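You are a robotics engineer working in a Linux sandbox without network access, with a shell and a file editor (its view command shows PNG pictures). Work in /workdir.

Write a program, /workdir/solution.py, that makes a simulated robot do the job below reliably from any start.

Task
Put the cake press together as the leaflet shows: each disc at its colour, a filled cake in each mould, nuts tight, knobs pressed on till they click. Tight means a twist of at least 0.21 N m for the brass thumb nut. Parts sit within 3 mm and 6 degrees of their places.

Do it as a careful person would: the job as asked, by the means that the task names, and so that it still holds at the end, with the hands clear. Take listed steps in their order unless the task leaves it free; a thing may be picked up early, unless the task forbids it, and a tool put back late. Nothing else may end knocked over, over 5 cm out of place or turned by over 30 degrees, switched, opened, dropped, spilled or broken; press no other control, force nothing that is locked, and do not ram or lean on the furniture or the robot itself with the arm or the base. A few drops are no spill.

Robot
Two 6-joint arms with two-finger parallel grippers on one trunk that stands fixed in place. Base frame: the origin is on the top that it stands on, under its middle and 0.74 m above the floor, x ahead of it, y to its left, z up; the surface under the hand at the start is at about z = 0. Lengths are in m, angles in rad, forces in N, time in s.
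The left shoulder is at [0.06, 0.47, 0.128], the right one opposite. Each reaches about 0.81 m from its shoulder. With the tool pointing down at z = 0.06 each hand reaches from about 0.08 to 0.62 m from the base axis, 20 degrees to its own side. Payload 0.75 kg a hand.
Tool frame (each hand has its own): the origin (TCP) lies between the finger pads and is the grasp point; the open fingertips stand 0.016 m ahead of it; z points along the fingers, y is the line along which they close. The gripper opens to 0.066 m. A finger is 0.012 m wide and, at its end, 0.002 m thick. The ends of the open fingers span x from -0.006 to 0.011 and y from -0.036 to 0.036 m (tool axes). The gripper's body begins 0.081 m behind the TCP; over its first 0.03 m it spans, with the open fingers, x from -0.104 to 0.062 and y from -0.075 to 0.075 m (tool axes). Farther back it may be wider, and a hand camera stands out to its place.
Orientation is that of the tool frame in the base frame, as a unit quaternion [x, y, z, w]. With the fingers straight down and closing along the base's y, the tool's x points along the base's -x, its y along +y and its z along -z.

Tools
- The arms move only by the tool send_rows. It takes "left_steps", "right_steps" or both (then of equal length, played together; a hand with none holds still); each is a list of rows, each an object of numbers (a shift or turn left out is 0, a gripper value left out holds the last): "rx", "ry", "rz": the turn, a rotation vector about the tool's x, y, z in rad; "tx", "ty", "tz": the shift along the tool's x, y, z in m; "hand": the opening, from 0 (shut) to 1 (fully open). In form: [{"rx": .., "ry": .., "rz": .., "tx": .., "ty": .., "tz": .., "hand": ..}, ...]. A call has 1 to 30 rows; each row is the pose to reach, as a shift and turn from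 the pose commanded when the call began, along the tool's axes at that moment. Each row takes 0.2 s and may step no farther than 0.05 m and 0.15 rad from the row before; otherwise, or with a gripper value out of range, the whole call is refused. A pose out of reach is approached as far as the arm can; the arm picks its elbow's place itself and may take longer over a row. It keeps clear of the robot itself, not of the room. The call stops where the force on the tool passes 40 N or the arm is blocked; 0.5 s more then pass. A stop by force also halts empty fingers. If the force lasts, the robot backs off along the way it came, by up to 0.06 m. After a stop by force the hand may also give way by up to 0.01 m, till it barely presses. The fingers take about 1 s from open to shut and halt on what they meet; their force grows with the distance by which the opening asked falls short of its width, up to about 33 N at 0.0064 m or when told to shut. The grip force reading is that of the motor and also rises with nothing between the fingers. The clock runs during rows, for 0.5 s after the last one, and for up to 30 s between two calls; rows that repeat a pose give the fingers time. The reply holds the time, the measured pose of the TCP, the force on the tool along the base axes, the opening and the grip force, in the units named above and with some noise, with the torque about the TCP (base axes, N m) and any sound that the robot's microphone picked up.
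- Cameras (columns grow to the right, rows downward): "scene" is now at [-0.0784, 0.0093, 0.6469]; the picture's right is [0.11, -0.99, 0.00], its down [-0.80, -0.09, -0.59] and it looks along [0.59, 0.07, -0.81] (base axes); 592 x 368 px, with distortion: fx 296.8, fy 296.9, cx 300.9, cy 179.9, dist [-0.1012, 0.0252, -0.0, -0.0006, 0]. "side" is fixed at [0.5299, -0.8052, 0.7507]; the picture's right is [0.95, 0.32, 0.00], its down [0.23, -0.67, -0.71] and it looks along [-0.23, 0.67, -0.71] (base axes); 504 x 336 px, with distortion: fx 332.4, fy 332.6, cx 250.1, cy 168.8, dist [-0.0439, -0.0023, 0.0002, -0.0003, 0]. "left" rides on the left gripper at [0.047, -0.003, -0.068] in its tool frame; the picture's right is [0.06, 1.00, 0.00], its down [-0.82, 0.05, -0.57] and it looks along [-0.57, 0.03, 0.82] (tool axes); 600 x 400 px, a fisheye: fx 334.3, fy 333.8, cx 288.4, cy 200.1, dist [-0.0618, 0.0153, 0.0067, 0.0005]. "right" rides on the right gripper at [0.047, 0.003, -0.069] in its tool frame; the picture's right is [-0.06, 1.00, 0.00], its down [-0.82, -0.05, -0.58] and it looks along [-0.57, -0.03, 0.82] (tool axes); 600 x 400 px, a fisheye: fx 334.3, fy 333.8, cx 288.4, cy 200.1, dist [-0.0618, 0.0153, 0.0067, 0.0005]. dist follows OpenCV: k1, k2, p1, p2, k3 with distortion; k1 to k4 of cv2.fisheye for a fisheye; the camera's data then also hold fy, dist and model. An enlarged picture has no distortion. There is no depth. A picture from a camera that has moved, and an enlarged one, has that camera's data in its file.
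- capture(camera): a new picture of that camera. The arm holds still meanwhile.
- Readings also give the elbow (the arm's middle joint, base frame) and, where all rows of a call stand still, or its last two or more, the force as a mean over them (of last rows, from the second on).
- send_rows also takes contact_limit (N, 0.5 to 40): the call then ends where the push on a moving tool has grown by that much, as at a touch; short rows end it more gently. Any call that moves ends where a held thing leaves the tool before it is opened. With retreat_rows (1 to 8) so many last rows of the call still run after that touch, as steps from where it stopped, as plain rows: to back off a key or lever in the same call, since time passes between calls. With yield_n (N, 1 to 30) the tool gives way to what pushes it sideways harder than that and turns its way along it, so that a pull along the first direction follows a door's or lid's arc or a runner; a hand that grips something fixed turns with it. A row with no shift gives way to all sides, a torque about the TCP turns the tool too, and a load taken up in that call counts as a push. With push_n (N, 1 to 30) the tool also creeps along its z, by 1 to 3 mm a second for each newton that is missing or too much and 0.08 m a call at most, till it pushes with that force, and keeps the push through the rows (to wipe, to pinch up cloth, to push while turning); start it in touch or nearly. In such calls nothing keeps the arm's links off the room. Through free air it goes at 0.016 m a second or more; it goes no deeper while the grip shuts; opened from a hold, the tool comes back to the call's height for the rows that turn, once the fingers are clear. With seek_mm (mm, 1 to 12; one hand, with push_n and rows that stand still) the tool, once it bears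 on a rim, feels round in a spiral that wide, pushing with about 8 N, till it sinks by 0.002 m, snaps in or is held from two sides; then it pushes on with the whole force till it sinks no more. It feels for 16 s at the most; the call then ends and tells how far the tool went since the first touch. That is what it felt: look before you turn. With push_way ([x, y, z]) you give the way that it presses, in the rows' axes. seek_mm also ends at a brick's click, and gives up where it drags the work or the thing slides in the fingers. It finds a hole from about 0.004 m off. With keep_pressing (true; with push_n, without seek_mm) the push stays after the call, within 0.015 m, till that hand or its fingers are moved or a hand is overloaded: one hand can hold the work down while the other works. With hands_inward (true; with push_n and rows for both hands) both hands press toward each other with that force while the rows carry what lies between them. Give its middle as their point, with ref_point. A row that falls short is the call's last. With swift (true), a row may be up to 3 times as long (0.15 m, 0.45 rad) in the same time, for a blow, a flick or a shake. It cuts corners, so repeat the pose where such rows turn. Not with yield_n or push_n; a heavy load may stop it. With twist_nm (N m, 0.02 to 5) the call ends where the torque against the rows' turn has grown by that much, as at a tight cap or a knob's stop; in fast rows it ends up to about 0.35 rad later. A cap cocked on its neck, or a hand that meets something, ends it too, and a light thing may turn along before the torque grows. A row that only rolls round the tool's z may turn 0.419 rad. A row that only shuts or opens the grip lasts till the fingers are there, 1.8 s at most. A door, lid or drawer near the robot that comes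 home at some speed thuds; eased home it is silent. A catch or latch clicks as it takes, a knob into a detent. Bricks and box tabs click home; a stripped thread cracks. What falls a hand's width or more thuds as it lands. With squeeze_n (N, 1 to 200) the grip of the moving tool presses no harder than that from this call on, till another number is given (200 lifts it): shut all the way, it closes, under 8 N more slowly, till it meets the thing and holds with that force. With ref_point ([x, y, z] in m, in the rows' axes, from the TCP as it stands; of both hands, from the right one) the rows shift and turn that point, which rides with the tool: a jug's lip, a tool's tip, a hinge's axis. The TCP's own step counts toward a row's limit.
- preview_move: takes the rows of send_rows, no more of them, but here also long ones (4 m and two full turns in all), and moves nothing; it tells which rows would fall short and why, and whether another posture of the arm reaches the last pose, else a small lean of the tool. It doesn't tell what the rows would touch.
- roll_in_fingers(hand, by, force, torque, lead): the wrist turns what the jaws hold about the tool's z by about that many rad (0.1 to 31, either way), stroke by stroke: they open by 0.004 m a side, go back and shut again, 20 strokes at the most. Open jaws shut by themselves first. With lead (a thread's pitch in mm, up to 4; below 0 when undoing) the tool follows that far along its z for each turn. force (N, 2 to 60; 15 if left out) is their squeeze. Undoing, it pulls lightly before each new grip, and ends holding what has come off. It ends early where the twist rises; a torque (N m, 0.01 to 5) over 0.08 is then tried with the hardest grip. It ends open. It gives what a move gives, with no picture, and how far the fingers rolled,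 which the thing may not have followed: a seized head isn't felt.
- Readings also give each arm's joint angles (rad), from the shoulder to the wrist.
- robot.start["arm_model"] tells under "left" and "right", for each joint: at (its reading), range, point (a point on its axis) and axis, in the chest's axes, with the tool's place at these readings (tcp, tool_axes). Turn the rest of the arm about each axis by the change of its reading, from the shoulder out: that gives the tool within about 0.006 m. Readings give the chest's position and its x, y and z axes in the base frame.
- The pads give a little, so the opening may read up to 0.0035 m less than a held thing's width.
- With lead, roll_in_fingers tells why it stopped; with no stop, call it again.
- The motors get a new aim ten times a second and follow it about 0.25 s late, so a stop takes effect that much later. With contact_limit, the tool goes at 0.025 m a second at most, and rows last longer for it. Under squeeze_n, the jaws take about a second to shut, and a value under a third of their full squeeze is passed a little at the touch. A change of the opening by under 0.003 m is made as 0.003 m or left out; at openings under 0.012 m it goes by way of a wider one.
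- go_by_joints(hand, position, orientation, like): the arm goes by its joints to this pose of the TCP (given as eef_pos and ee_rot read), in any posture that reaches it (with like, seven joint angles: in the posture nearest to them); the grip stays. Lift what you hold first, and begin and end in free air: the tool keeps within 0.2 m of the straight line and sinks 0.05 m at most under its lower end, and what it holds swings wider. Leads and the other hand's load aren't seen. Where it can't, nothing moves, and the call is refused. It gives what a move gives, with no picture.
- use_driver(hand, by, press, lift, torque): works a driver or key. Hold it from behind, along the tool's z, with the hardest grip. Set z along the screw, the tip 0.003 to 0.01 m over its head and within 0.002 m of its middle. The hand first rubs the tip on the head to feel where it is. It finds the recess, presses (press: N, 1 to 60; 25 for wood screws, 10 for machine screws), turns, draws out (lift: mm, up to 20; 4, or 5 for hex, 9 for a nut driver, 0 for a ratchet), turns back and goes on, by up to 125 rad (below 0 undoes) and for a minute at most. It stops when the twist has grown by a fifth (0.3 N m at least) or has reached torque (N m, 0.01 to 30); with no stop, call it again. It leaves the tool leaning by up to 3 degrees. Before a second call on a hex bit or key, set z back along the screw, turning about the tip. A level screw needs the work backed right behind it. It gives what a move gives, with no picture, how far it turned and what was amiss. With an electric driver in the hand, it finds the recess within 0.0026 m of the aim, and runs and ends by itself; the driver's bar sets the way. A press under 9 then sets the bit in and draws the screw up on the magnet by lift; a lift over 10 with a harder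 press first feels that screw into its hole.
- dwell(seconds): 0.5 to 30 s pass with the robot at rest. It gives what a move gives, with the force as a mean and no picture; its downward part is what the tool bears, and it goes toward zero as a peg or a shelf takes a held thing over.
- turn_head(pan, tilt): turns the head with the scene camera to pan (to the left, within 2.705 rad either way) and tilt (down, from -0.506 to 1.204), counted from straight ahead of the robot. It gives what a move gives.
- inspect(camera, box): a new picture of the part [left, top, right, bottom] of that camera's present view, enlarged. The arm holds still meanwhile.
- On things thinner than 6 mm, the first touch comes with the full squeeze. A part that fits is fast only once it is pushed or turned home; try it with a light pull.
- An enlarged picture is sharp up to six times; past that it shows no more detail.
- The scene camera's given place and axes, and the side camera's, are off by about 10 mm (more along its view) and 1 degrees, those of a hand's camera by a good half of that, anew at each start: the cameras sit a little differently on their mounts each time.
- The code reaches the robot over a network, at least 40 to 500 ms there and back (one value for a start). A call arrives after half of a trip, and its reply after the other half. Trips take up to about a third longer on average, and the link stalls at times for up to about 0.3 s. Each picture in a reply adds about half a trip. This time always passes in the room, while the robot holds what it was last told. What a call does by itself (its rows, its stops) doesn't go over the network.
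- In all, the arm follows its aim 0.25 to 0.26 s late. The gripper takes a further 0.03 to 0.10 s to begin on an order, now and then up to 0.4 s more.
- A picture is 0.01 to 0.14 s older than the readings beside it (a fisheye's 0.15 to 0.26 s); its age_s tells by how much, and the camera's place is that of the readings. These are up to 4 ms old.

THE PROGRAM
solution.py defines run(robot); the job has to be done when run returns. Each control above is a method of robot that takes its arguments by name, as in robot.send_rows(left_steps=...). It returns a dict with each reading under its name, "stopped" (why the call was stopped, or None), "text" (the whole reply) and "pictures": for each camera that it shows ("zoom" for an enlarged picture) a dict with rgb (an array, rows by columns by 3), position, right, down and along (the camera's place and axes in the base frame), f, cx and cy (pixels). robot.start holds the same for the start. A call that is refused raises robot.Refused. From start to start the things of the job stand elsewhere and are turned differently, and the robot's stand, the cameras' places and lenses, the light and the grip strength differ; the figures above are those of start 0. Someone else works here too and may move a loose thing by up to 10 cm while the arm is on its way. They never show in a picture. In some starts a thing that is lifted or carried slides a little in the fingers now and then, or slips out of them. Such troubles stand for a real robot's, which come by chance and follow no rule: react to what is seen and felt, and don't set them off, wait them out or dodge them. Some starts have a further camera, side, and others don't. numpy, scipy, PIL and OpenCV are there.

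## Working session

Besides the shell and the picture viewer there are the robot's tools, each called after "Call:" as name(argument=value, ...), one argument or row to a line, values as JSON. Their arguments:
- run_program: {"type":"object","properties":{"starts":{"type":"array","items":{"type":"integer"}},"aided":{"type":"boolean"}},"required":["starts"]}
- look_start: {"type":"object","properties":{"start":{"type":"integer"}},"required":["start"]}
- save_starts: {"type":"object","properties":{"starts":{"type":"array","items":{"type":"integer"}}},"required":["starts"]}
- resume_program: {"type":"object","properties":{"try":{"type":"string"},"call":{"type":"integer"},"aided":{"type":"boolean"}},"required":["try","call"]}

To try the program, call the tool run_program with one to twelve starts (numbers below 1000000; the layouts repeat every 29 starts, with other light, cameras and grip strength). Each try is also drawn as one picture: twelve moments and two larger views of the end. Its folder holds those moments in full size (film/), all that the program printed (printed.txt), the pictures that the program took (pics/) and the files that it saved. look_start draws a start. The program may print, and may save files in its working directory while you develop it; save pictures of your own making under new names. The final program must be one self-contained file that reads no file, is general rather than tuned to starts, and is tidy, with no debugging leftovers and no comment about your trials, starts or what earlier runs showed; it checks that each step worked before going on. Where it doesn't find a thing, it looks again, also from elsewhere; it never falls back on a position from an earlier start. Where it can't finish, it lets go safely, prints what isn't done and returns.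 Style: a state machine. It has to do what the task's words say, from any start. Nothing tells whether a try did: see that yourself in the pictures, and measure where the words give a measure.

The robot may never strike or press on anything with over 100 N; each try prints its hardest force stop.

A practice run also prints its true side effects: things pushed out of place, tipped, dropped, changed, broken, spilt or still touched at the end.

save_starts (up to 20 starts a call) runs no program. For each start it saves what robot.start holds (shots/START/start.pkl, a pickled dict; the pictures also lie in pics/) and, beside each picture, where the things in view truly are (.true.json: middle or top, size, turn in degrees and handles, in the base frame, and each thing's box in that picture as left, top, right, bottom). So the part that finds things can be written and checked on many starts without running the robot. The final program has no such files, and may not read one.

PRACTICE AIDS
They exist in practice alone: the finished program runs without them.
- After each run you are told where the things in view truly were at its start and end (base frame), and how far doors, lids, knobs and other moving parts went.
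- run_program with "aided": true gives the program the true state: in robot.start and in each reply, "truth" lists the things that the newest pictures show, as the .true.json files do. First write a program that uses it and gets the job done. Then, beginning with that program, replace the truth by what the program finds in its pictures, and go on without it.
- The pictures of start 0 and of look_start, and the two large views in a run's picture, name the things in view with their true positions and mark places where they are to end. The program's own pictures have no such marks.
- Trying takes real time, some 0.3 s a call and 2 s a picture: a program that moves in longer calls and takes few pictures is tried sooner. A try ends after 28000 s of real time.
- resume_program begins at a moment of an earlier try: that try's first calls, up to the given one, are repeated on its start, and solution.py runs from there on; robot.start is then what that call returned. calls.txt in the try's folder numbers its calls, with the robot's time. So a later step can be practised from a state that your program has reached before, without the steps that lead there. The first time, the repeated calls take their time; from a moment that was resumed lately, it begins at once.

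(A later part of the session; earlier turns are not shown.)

```bash
cd /workdir; ls; du -sh /workdir; ls runs | tail -20
```

```text
dev
pics
runs
shots
solution.py
src
src_030
src_037
src_057
src_064
start0
view
4.1G	/workdir
065_start166
065_start167
065_start168
066_start169
066_start170
066_start171
066_start172
066_start173
066_start174
066_start175
066_start176
066_start177
066_start178
066_start179
066_start180
067_start173
068_start173
069_start173
070_start170
071_start170
```

```bash
cd /workdir; wc -l src/*.py; cat dev/wrapper.py; cat dev/script.py; cat dev/resume.txt
```

```text
    15 src/00_head.py
    65 src/10_geometry.py
   154 src/20_shapes.py
   212 src/25_parts.py
   212 src/30_vision.py
   349 src/35_measure.py
   336 src/40_arm.py
   151 src/50_bench.py
   344 src/60_plan.py
   626 src/70_machine.py
  2464 total
import sys; sys.path.insert(0,'/workdir/dev')
from harness import *
def run(robot):
    ck=open('/workdir/dev/resume.txt').read().split()
    A,spy=begin(robot,glob.glob(rundir(ck[0])+'/ck/%s*'%ck[1])[0] if ck and robot.start.get('clock',1)>0 else None)
    exec(open('/workdir/dev/script.py').read(),dict(globals(),A=A,spy=spy))
arm=A.arm; b=A.bench; arm.read(spy.r.start); arm.command=None; spy.n=492; views=[]
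def truth():
    return [t for t in spy.last['truth'] if 'cake' in t['name'] and t['centre'][1]<0.03][0]
def shot(tag):
    v=arm.look(); t=truth(); views.append((tag,v,t,arm.tool,arm.opening)); print(tag,'w %.1f'%(arm.opening*1e3),t['centre'],t['tilt'],t.get('turn'),[k for k in t])
arm.follow(climb(arm,arm.tool,arm.tool[2,3]+.06)); shot('held')
spot=np.array([.27,-.22,0]); yaw=yaw_of(arm.tool)
T=upright(*spot,yaw+np.pi)@pose(DOWNWARD,(0,0,.075)); T=pose(arm.tool[:3,:3],spot+(0,0,.08))
A.travel(arm,T); shot('over')
arm.sink_till_touch(.05,3); shot('down')
arm.open(.04); shot('open'); arm.follow(climb(arm,arm.tool,.09)); shot('clear')
arm.open(.066)
def around(tag):
    c=np.array(truth()['centre'])
    for head,lean,h in ((0,0,.04),(40,-30,.04),(80,30,.04),(120,40,.03),(40,40,.03),(80,0,.012)):
        g=Grip(CAKE,lean*DEG); T=upright(c[0],c[1],h+.01,head*DEG)@g.tool
        try: A.travel(arm,T); shot('%s %d %d'%(tag,head,lean))
        except Setback as e: print(e)
around('edge')
A.use(None); plan=b.overview(); plan._directions={}
save((views,plan,b),'views.pkl')
070_start170 0489_SINK
```

```bash
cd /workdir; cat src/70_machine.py
```

```text
# ---------------------------------------------------------------------------
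# The state machine
# ---------------------------------------------------------------------------

State = Enum("State", """
    CLEAR_VIEW SURVEY CALIBRATE SEARCH
    CHOOSE APPROACH GRASP CARRY ALIGN ENTER LOWER SET_DOWN RELEASE VERIFY CENTRE ACCEPT
    SINK_CAKE VIEW_CAKE VERIFY_CAKE LEVEL_CAKE CENTRE_CAKE
    SCREW TIGHTEN
    BRACE_ROD PRESS
    INSPECT RECOVER GIVE_UP DONE
""")

HEAD_TILT = 1.09
# Where a hand looks at the plate from to learn its geometry: x, y to its own side, z, pitch, roll.
LOOKOUTS = ((0.28, 0.36, 0.26, 0.0, 0.0), (0.43, 0.30, 0.21, 0.0, 0.25), (0.45, 0.14, 0.20, 0.2, 0.0),
            (0.30, 0.17, 0.27, 0.3, -0.25), (0.14, 0.24, 0.20, 0.0, 0.2), (0.16, 0.06, 0.23, 0.2, -0.2),
            (0.20, -0.03, 0.19, 0.0, 0.0))
JOBS = [(kind, index) for kind in KINDS for index in range(len(kind.places))]
PATIENCE = 8            # setbacks with one part before giving up
NUDGES = 5              # tries to centre a part that has play
PITCH = 0.00125
WRIST_FRICTION = 0.06   # N m of the torque reading that do not reach the nut
TIGHT = 0.21
AIMED_TORQUE = 0.27


def park_pose(arm):
    return pose(DOWNWARD, (0.28, 0.5 * arm.side, 0.288))


class Assembly:
    """Each state is the method of its name, and returns the next state."""

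    def __init__(self, robot):
        self.robot = robot
        self.bench = Bench(robot)
        self.arms = [Arm(robot, hand) for hand in SHOULDERS]
        self.arm = None        # the arm at work; the other one is parked, or braces a rod
        self.job = None        # the kind of part and the index of the place that is being filled
        self.transfer = None
        self.stance = None
        self.grasped = None    # the held part as it sat when the fingers closed
        self.brace = None
        self.tight = False
        self.setbacks = Counter()   # for each job
        self.failures = Counter()   # for each grip, in the present job
        self.nudges = 0
        self.state = State.CLEAR_VIEW

    def step(self):
        try:
            self.state = getattr(self, self.state.name.lower())()
        except self.troubles as trouble:
            print(f"Setback in {self.state.name}: {trouble}")
            self.setbacks[self.job] += 1
            if self.transfer:
                self.failures[self.transfer.grip, self.transfer.pick.arm] += 1
            self.state = State.RECOVER if self.setbacks[self.job] < PATIENCE + 3 else State.GIVE_UP

    # -- Helpers -------------------------------------------------------------

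    @property
    def troubles(self):
        """What may end a step early: a failed check, a refused call or a fit that breaks down."""
        return Setback, self.robot.Refused, ValueError

    @property
    def fastened(self):
        return self.arm.clicked if self.job[0] is KNOB else self.tight

    def nudge(self, complaint):
        """Counts one more small correction; too many of them are a setback."""
        self.nudges = (self.nudges + 1) % (NUDGES + 1)
        if not self.nudges:
            raise Setback(complaint)

    def travel(self, arm, goal, legs=3):
        """Takes the tool up, across and down to the goal, or so many legs of that way."""
        hands = [Thing(GRIPPER, other.tool) for other in self.arms if other is not arm]
        arm.relax()
        arm.follow(np.vstack(plan_way(arm, goal, self.bench.things + hands)[:legs]))

    def use(self, arm):
        """Parks the arm at work, unless it is this one."""
        if self.arm not in (arm, None):
            self.travel(self.arm, park_pose(self.arm))
        self.arm = arm

    def lookouts(self):
        """Takes the arm at work round the plate, and yields a picture from each side."""
        arm = self.arm
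        for x, y, z, pitch, roll in LOOKOUTS:
            place = np.array([x, y * arm.side, z])
            way = self.bench.plate.place - place
            turn = Rotation.from_euler("ZYX", (np.arctan2(way[1], way[0]), pitch, roll * arm.side))
            self.travel(arm, pose(turn.as_matrix() @ DOWNWARD, place))
            yield arm.look()

    def find_part(self):
        """Measures the part that is to be taken and moves the stance with it. Tells whether it rests as thought."""
        part, long = self.transfer.part, self.transfer.part.kind is BAR
        view, others = self.arm.look(), self.bench.all_but(part)
        trials = twists(x=span(0.008, 0.001), y=span(0.008, 0.001), rz=span(8 * DEG * part.on_side, 4 * DEG))
        if long:
            trials = twists(x=span(0.008, 0.001), y=span(0.12, 0.002), rz=span(3 * DEG, DEG))
        seen = measure(part, view, (0.01, 0.01 + 0.1 * long, 0.0005, 0, 0, 0.1 * (long or part.on_side)), others,
                       rotation(yaw_of(part.frame) * UP), trials=trials, tries=3)
        seen = sharpened(seen, view)
        if seen.match < SURE and part.kind.rests:
            turned = best_pose(part, view, others)
            if turned.match > max(seen.match + 0.08, 0.5):
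                seen = turned
        if seen.match < 0.4 or length(seen.centre - part.centre) > 0.015:
            self.bench.loose.remove(part)
            self.bench.ghosts.append(part)
            raise Setback(f"the {part.kind.name} is not where it was")
        turn = difference(seen.frame, part.frame)[3:] if long else np.cross(part.axis, seen.axis)
        as_thought = seen.axis @ part.axis > 0.98 and abs(seen.centre[2] - part.centre[2]) < 0.003
        frame = nudged(part.frame, np.r_[seen.place - part.place, turn]) if as_thought else seen.frame
        self.stance = replace(self.stance, way=frame @ inverse(part.frame) @ self.stance.way)
        part.frame = frame
        return as_thought

    def find_held(self, view):
        """Measures how the part sits in the fingers. Tells whether it was made out."""
        arm, kind, tool = self.arm, self.arm.held.kind, self.arm.tool
        if arm.empty:
            raise Setback(f"the {kind.name} has slipped out of the fingers")
        part = part_in_fingers(self.grasped.moved(tool), view, tool)
        if part.match > 0.4 and arm.grips(self.transfer.grip.width):
            arm.held = part.moved(inverse(tool))
            return True
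        if self.transfer.final:
            raise Setback(f"the {kind.name} is not in the fingers as it was")
        return False

    def tool_over(self, seat, height):
        """The tool's pose that holds the part at a height over its seat, turned as it is to rest there."""
        yaw = yaw_of(inverse(seat) @ self.arm.tool @ self.arm.held.frame)
        if self.arm.held.kind is BAR:
            yaw = np.pi * round(yaw / np.pi)
        return shifted(seat, height * UP) @ upright(0, 0, 0, yaw) @ inverse(self.arm.held.frame)

    def receiver(self):
        """The seated part that the held one has to go onto, if there is one."""
        kind, index = self.job
        below = {MOULD: DISC, CAKE: MOULD, PLUNGER: MOULD}.get(kind)
        return self.bench.seated.get((below, index)) if self.transfer.final else None

    def find_receiver(self, view):
        receiver = self.receiver()
        if receiver:
            others = self.bench.fixtures + ([self.arm.held.moved(self.arm.tool)] if self.arm.held else [])
            seen = measure(receiver, view, (0.001, 0.001, 0, 0, 0, 0), others,
                           trials=twists(x=span(0.002, 0.0005), y=span(0.002, 0.0005)))
            if seen.match > 0.6 and length(seen.place[:2] - self.transfer.goal[:2, 3]) < 0.003:
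                receiver.frame = seen.frame

    def aim_point(self):
        """Where the held part has to go."""
        goal, receiver = self.transfer.goal.copy(), self.receiver()
        if receiver:
            goal[:2, 3] = receiver.place[:2]
        if self.job[0] is BAR and self.transfer.final:
            rods = [self.bench.strays(self.bench.seated[PLUNGER, index], index)[1] for index in range(len(STATIONS))]
            goal[:2, 3] += (np.min(rods, 0) + np.max(rods, 0)) / 2
        if self.brace:
            clamp = self.brace.arm.tool
            goal[:3, 3] = apply(clamp, apply(inverse(clamp), goal[:3, 3]) * (1, 0, 1))
        return goal

    def fingertips_at(self, place):
        """The tool's pose, turned as in the present stance, that has the fingertips at a place."""
        return pose(self.stance.tool[:3, :3], place) @ pose(place=-TIP_MIDDLE)

    def hand_over(self):
        """Notes that the held part now rests where it is."""
        part = self.transfer.part = replace(self.arm.held.moved(self.arm.tool), shape=self.arm.held.kind.shape)
        self.bench.loose.append(part)
        self.arm.held = None

    def regrip_nut(self, forward=0.0):
        """Lets go of the nut, rolls the wrist back and centres on it. Returns its height over its seat."""
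        arm, nut, seat = self.arm, self.transfer.part, self.transfer.goal
        arm.open(NUT.width + 0.01)
        arm.roll(arm.limits[0, 5] + 0.03 - arm.joints[5], 0.4)
        seen = nut_on_stud(nut, seat, arm.look())
        if seen.match < 0.45:
            nut.match = 0
            raise Setback("the nut is not seen on its stud")
        nut.frame = seen.frame
        if nut.tilt > COCKED:
            raise Setback("the nut hangs askew on its stud")
        arm.settle(upright(*nut.place, yaw_of(arm.tool) + np.pi) @ upright(forward, 0) @ Grip(NUT).tool, 0.8 * MM, 3)
        return nut.place[2] - seat[2, 3]

    def withdraw_brace(self):
        if self.brace:
            arm = self.brace.arm
            arm.open(self.brace.opening)
            self.travel(self.arm, park_pose(self.arm))
            arm.relax()
            if length(difference(arm.tool, self.brace.tool)[:3]) < 0.03:
                arm.follow(arm.joints_for(self.brace.way[1:]))
            self.travel(arm, park_pose(arm))
            self.brace = None

    def find_placed(self):
        """The part that has just been set down, as the best of up to three pictures shows it."""
        arm, part, goal, final = self.arm, self.transfer.part, self.transfer.goal, self.transfer.final
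        kind = part.kind
        perch = kind.perch * (final and not self.fastened)
        tilt = 0.02 * (kind in (PLUNGER, BAR))
        spread = (0.003, 0.003, 0.002 * final, tilt, tilt, 0.02 * (kind is BAR or part.on_side))
        trials = twists(x=span(0.005, 0.001), y=span(0.005, 0.001), z=span(perch / 2, 0.001))
        part.frame = pose(goal[:3, :3], (*part.place[:2], goal[2, 3] + perch / 2))
        sights = []
        while len(sights) < 3:
            if sights:
                arm.follow(climb(arm, arm.tool, arm.tool[2, 3] + 0.02))
            sights.append(measure(part, arm.look(), spread, self.bench.things, trials=trials, tries=3))
            if sights[-1].match > 0.55 and sights[-1].place[2] < goal[2, 3] + perch + 0.002:
                return sights[-1]
        return best_of(sights)

    # -- States --------------------------------------------------------------

    def clear_view(self):
        for arm in self.arms:
            arm.read(self.robot.go_by_joints(hand=arm.hand, position=park_pose(arm)[:3, 3].tolist(),
                                             orientation=[0, 1, 0, 0]))
        self.robot.turn_head(pan=0.0, tilt=HEAD_TILT)
        return State.SURVEY

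    def survey(self):
        bench = self.bench
        first = bench.plate is None
        self.use(None)
        plan = bench.overview()
        bench.loose = [part for part in bench.loose
                       if (part.match and bench.on_plate(part)) or bench.confirms(plan, part)]
        if first:
            bench.read_marks(plan)
            bench.find_leaflet(plan)
        bench.take_stock(plan)
        if first:
            bench.find_tray()
        return State.CALIBRATE

    def calibrate(self):
        for arm in self.arms[::-1]:
            if len(arm.geometry.sightings) >= 5:
                continue
            self.use(arm)
            pictures = []
            for opening in (0.02, FULL_OPENING):
                arm.open(opening)
                pictures.append((arm.capture(), arm.opening))
            arm.geometry.learn_mount(pictures)
            for view in self.lookouts():
                limit = (9 if len(arm.geometry.sightings) < 1 else 3) * DEG
                trials = twists(rx=span(limit, 0.5 * DEG), ry=span(limit, 0.5 * DEG),
                                rz=span(limit / 2, 1.5 * DEG), z=span(limit / 12, 0.012))
                landmarks = [self.bench.plate, *self.bench.loose]
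                motion, match, covariance = register(landmarks, view, view.camera, [0.02] * 3 + [0.1] * 3,
                                                     self.bench.things, trials, 3, 3)
                if match > 0.5:
                    arm.geometry.learn(arm.readings, inverse(motion) @ view.camera, covariance)
            if len(arm.geometry.sightings) < 5:
                raise Setback(f"the {arm.hand} hand's camera did not make out the table")
        return State.SEARCH

    def search(self):
        """Looks with the hands for whatever the head has not found."""
        for arm in self.arms:
            if not self.bench.complete:
                self.use(arm)
                for view in itertools.chain([arm.look()], self.lookouts()):
                    self.bench.take_stock(from_above([view]))
                    if self.bench.complete:
                        break
        return State.CHOOSE

    def choose(self):
        bench = self.bench
        jobs = [job for job in JOBS if job not in bench.seated]
        if not jobs:
            return State.INSPECT
        kind, index = self.job = jobs[0]
        if self.setbacks[self.job] >= PATIENCE:
            return State.GIVE_UP
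        parts = [part for part in bench.loose if part.kind is kind]
        if kind is DISC:
            parts = [part for part in parts
                     if np.argmin([hue_gap(part.colour, mark) for mark in bench.marks]) == index]
        if kind is CAKE and self.transfer and self.transfer.part in parts and bench.on_plate(self.transfer.part):
            return State.VIEW_CAKE
        self.transfer = parts and plan_transfer(self.arms, bench, parts, index, self.failures)
        if not self.transfer:
            raise Setback(f"no {kind.name} can be taken")
        return State.APPROACH

    def approach(self):
        self.stance = self.transfer.pick
        self.use(self.stance.arm)
        self.arm.open(self.stance.opening)
        self.travel(self.arm, self.stance.gate)
        if self.transfer.final and perched(self.transfer.part, self.transfer.goal):
            return State.VERIFY
        if self.find_part():
            self.arm.settle(shifted(self.stance.gate, (0.005 - HOVER) * UP), 1.2 * MM)
            if self.find_part():
                return State.GRASP
        self.setbacks[self.job] += 1
        return State.CHOOSE

    def grasp(self):
        arm, part = self.arm, self.transfer.part
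        arm.settle(self.stance.tool, 0.8 * MM)
        arm.shut(part.kind.squeeze)
        if not arm.grips(self.transfer.grip.width):
            raise Setback(f"the fingers missed the {part.kind.name}")
        self.bench.loose.remove(part)
        if part.kind is CAKE:
            part = replace(part, shape=HELD_CAKE, frame=upright(*part.place, yaw_of(arm.tool)))
        arm.held = self.grasped = part.moved(inverse(arm.tool))
        arm.held.frame[1, 3] = 0
        arm.move_straight(shifted(arm.tool, 0.015 * UP))
        return State.BRACE_ROD if self.transfer.brace else State.CARRY

    def brace_rod(self):
        """The other hand rests on the bar and clamps the rod upright, so that the knob's push stays off the cake."""
        self.travel(self.arm, park_pose(self.arm))
        stance = self.brace = self.transfer.brace
        arm = stance.arm
        arm.open(stance.opening)
        self.travel(arm, stance.gate)
        arm.move_straight(stance.way[1])
        arm.settle(stance.tool, 0.6 * MM)
        arm.sink_till_touch(0.008, 3)
        arm.roll(arm.tool[2, 1] / arm.tool[2, 0], 0.1)
        arm.shut(200)
        if not arm.grips(PLUNGER.width):
            raise Setback("the fingers missed the plunger's rod")
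        return State.CARRY if self.arm.held else State.APPROACH

    def carry(self):
        """Takes the part over its goal leg by leg, with a look before each at whether it has slid."""
        arm, transfer = self.arm, self.transfer
        for legs in (1, 2, 3):
            seen = self.find_held(arm.look())
            stance = place_stance(arm, transfer.grip, transfer.goal, transfer.final,
                                  with_brace(self.bench.things, transfer.brace))
            if stance is None:
                raise Setback(f"the {arm.held.kind.name} cannot be set down as it is held")
            self.stance = stance
            if legs == 3 and not seen:
                return State.SET_DOWN
            self.travel(arm, stance.gate, legs)
        return State.ALIGN

    def align(self):
        arm, kind, final = self.arm, self.arm.held.kind, self.transfer.final
        for _ in range(1 + final):
            view = arm.look()
            if not self.find_held(view):
                return State.SET_DOWN
            self.find_receiver(view)
            arm.settle(self.tool_over(self.aim_point(), (kind.entry - kind.seat) * final + 0.003),
                       (0.5 if final else 2) * MM)
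        if final and kind is CAKE:
            return State.SINK_CAKE
        return State.ENTER if final and kind.halts else State.LOWER

    def set_down(self):
        """Feels the way down to the table with a part that is not made out in the fingers."""
        arm = self.arm
        arm.sink_till_touch(arm.tool[2, 3] - self.stance.tool[2, 3])
        self.hand_over()
        return State.RELEASE

    def enter(self):
        """Eases the part onto what takes it, a little aside after each catch, and then centres them together."""
        arm, kind = self.arm, self.arm.held.kind
        aside = rotation(GOLDEN_ANGLE * self.nudges * UP) @ (MM * bool(self.nudges), 0, 0)
        for height in np.subtract(kind.halts, kind.seat):
            goal = shifted(self.tool_over(self.aim_point(), height), aside)
            arm.settle(goal, 0.6 * MM, 2)
            if arm.tool[2, 3] - goal[2, 3] > 0.003:
                self.nudge(f"the {kind.name} keeps catching on the way down")
                return State.ALIGN
        self.nudges = 0
        arm.settle(self.tool_over(self.transfer.goal, height), 0.5 * MM, 3)
        return State.LOWER

    def lower(self):
        arm, kind, final = self.arm, self.arm.held.kind, self.transfer.final
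        goal = self.tool_over(self.transfer.goal if kind.halts else self.aim_point(), kind.perch * final - 0.001)
        arm.move_straight(goal)
        if arm.tool[2, 3] - goal[2, 3] > 0.003:
            if not final:
                return State.SET_DOWN
            arm.settle(goal, 1.5 * MM, 3)
        if arm.tool[2, 3] - goal[2, 3] > 0.004:
            raise Setback(f"the {kind.name} does not go down into its place")
        self.hand_over()
        return State.RELEASE

    def release(self):
        arm, part = self.arm, self.transfer.part
        arm.open(self.stance.opening)
        arm.follow(climb(arm, arm.tool, part.place[2] + part.kind.height + TIP + 0.015))
        if self.brace and self.fastened:
            self.brace.arm.open(self.brace.opening)
        return State.VERIFY

    def verify(self):
        if self.job[0] is NUT and self.transfer.final and not self.fastened:
            return State.SCREW
        part, seen = self.transfer.part, self.find_placed()
        kind, error = part.kind, seen.place - self.transfer.goal[:3, 3]
        if seen.match > 0.35:
            part.frame = seen.frame
        if not self.fastened:
            if seen.match <= 0.35:
                part.match = 0
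                raise Setback(f"the {kind.name} is not where it was put")
            if not self.transfer.final:
                return State.CHOOSE
            if length(error[:2]) > 0.005 or error[2] > kind.perch + 0.004:
                raise Setback(f"the {kind.name} does not sit in its place")
            if kind is KNOB:
                return State.PRESS if self.brace else State.BRACE_ROD
        askew = seen.match > 0.5 and length(self.bench.strays(part, self.job[1])).max() > kind.leeway
        return State.CENTRE if askew and self.nudges < NUDGES else State.ACCEPT

    def sink_cake(self):
        """Lets go of the cake as low as the fingers can open in the mould, so that it has no room to turn over."""
        arm, goal = self.arm, self.tool_over(self.aim_point(), 0)
        goal[2, 3] += CAKE.entry - 0.0055 - apply(goal, FINGER_BALLS[:, :3])[:, 2].min()
        arm.settle(goal, 0.8 * MM, 3)
        for _ in range(4):
            arm.open(arm.opening + 0.0025)
            arm.shut(CAKE.squeeze)
            if arm.opening < CAKE.width / 2:
                self.hand_over()
                arm.follow(climb(arm, arm.tool, arm.tool[2, 3] + 0.025))
                return State.VIEW_CAKE
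            goal[2, 3] = arm.tool[2, 3] + 0.0015
            arm.move_straight(goal)
        raise Setback("the cake does not leave the fingers")

    def view_cake(self):
        """Brings the hand that can look into the mould most steeply over it."""
        mould = self.receiver()
        stance = easiest_pick(self.arms, mould, self.bench.all_but(mould, self.transfer.part))
        if stance is None:
            raise Setback("no hand gets over the mould")
        self.stance = stance
        self.use(stance.arm)
        self.arm.open(stance.opening)
        self.travel(self.arm, shifted(stance.gate, 0.025 * UP))
        return State.VERIFY_CAKE

    def verify_cake(self):
        cake, mould, view = self.transfer.part, self.receiver(), self.arm.look()
        before = mould.frame
        self.find_receiver(view)
        self.stance = replace(self.stance, way=mould.frame @ inverse(before) @ self.stance.way)
        seen = cake_in(mould, view)
        if seen is None:
            self.bench.loose.remove(cake)
            raise Setback("there is no cake in the mould")
        cake.frame = seen.frame
        error = length(seen.place - self.transfer.goal[:3, 3])
        if self.nudges and seen.match > 0.6 and error < CAKE.leeway:
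            return State.ACCEPT
        self.nudges += 1
        if self.nudges <= NUDGES:
            return State.LEVEL_CAKE if seen.match <= 0.6 and self.nudges % 2 else State.CENTRE_CAKE
        if seen.match > 0.5 and error < 0.003:
            return State.ACCEPT
        self.nudges = 0
        raise Setback("the cake does not lie right in its mould")

    def level_cake(self):
        """A cake that hangs askew in its mould looks off centre: the fingertips press that side down."""
        arm, cake, seat = self.arm, self.transfer.part, self.transfer.goal[:3, 3]
        top = self.fingertips_at(seat + 0.012 * unit(cake.place - seat) + (CAKE.height + 0.002) * UP)
        arm.open(0)
        for height in (0.035, 0, 0.035):
            arm.move_straight(shifted(top, height * UP))
        return State.VIEW_CAKE

    def centre_cake(self):
        """Rocks the mould on its disc to all sides, so that its wall sweeps the cake to the disc's middle."""
        arm, stance, mould, seat = self.arm, self.stance, self.receiver(), self.transfer.goal[:3, 3]
        way, shift = unit(seat - self.transfer.part.place), (seat - mould.place) * (1, 1, 0)
        arm.settle(stance.tool, 0.8 * MM)
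        arm.shut(200)
        for quarters in (2, 1, 3, 0):
            side = rotation(quarters * np.pi / 2 * UP) @ way
            rocked = pose(rotation(4 * DEG * np.cross(UP, side)), seat + 0.0012 * side + 0.003 * UP)
            arm.move_straight(rocked @ shifted(stance.tool, shift - seat))
            arm.push(arm.tool, 1.5 * side)
        mould.frame = shifted(mould.frame, shift)
        arm.settle(shifted(stance.tool, shift), 0.8 * MM, 3)
        arm.open(stance.opening)
        arm.move_straight(stance.gate)
        return State.VIEW_CAKE

    def screw(self):
        """Runs the nut down stroke by stroke till it meets the bar."""
        arm = self.arm
        for _ in range(16):
            near = self.regrip_nut() < PITCH + 0.0006
            arm.shut(200 if near else 12)
            angle = min(arm.limits[1, 5] - 0.03 - arm.joints[5], 4.4 if near else 6)
            reply = arm.roll(angle, 0.15 if near else 0.4, 0.8 * PITCH * angle / (2 * np.pi), twist_nm=0.07)
            if near and reply["stopped"]:
                return State.TIGHTEN
        raise Setback("the nut does not run down")

    def tighten(self):
        """Twists on in small steps till the wrist reads enough torque, or the fingers slip round."""
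        arm = self.arm
        self.regrip_nut(PAD[0])
        arm.shut(200)
        joints, torques, reached = arm.joints, [0.0, 0.0], 0.0
        while reached < AIMED_TORQUE and len(torques) < 50:
            joints[5] += 0.018
            torques.append(arm.send([arm.aim(joints, 0)] * 2)[arm.hand + "_moment"][2] - WRIST_FRICTION)
            reached = max(reached, np.mean(torques[-3:]))
        if reached < TIGHT + 0.02:
            raise Setback("the nut is not tight yet")
        self.tight = True
        return State.RELEASE

    def press(self):
        """Bears down on the knob with the fingertips, harder and harder, till it is heard to snap on."""
        arm, knob = self.arm, self.transfer.part
        top = self.fingertips_at(knob.place + KNOB.height * UP)
        arm.open(0.013)
        arm.settle(shifted(top, 0.008 * UP), 0.6 * MM)
        arm.move_straight(shifted(top, 0.001 * UP))
        start = aim = arm.tool
        for force in range(5, 34, 2):
            if self.fastened or arm.tool[2, 3] < start[2, 3] - 0.007:
                break
            arm.push(aim, -force * UP)
            aim = shifted(aim, difference(start, arm.tool)[:3] * (1, 1, 0))
        arm.move_straight(shifted(top, 0.015 * UP))
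        if not self.fastened:
            raise Setback("the knob did not click")
        return State.RELEASE

    def centre(self):
        """Lifts a plunger a little, by its rod or its knob, and lets it down upright in the middle."""
        arm, part, tool = self.arm, self.transfer.part, self.stance.tool
        self.nudges += 1
        arm.settle(shifted(tool, (*self.bench.strays(part, self.job[1]).mean(0), 0)), 0.6 * MM)
        arm.shut(200)
        arm.settle(shifted(tool, 0.003 * UP), 0.5 * MM)
        return State.RELEASE

    def accept(self):
        self.withdraw_brace()
        self.bench.loose.remove(self.transfer.part)
        self.bench.seated[self.job] = self.transfer.part
        self.failures, self.nudges, self.tight = Counter(), 0, False
        for arm in self.arms:
            arm.clicked = False
        return State.CHOOSE

    def inspect(self):
        """A last look at the whole press, with the hands clear."""
        self.use(None)
        plan = self.bench.overview()
        for (kind, index), part in self.bench.seated.items():
            if kind in (BAR, NUT, KNOB) and not self.bench.confirms(plan, part):
                print(f"Not confirmed by the last look: {kind.name} {index + 1}")
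        return State.DONE

    def recover(self):
        """Tries again with a part that is still held, puts it back, or clears the hands for a new look."""
        arm, count = self.arm, self.setbacks[self.job]
        if arm is None:
            return State.SURVEY
        arm.relax()
        if arm.held and not arm.empty and not self.fastened:
            self.withdraw_brace()
            if count % 2 == 0 or count >= PATIENCE:
                goal = resting_place(self.arms, self.bench, self.transfer)
                self.transfer = replace(self.transfer, goal=goal, final=False, brace=None)
            return State.BRACE_ROD if self.transfer.brace else State.CARRY
        if arm.held and self.fastened:
            self.hand_over()
        arm.held = None
        if self.stance:
            arm.open(self.stance.opening)
        self.withdraw_brace()
        return State.ACCEPT if self.job and self.fastened else State.SURVEY

    def give_up(self):
        """Sets down what is held, clears the hands and tells what is not done."""
        for arm in self.arms:
            with suppress(*self.troubles):
                if arm.held:
                    arm.sink_till_touch()
                    arm.open(self.stance.opening)
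                    arm.held = None
        for clear in (self.withdraw_brace, partial(self.use, None)):
            with suppress(*self.troubles):
                clear()
        print("Not done:", ", ".join(f"{kind.name} {index + 1}" for kind, index in JOBS
                                     if (kind, index) not in self.bench.seated))
        return State.DONE


def run(robot):
    assembly = Assembly(robot)
    while assembly.state is not State.DONE:
        assembly.step()
```

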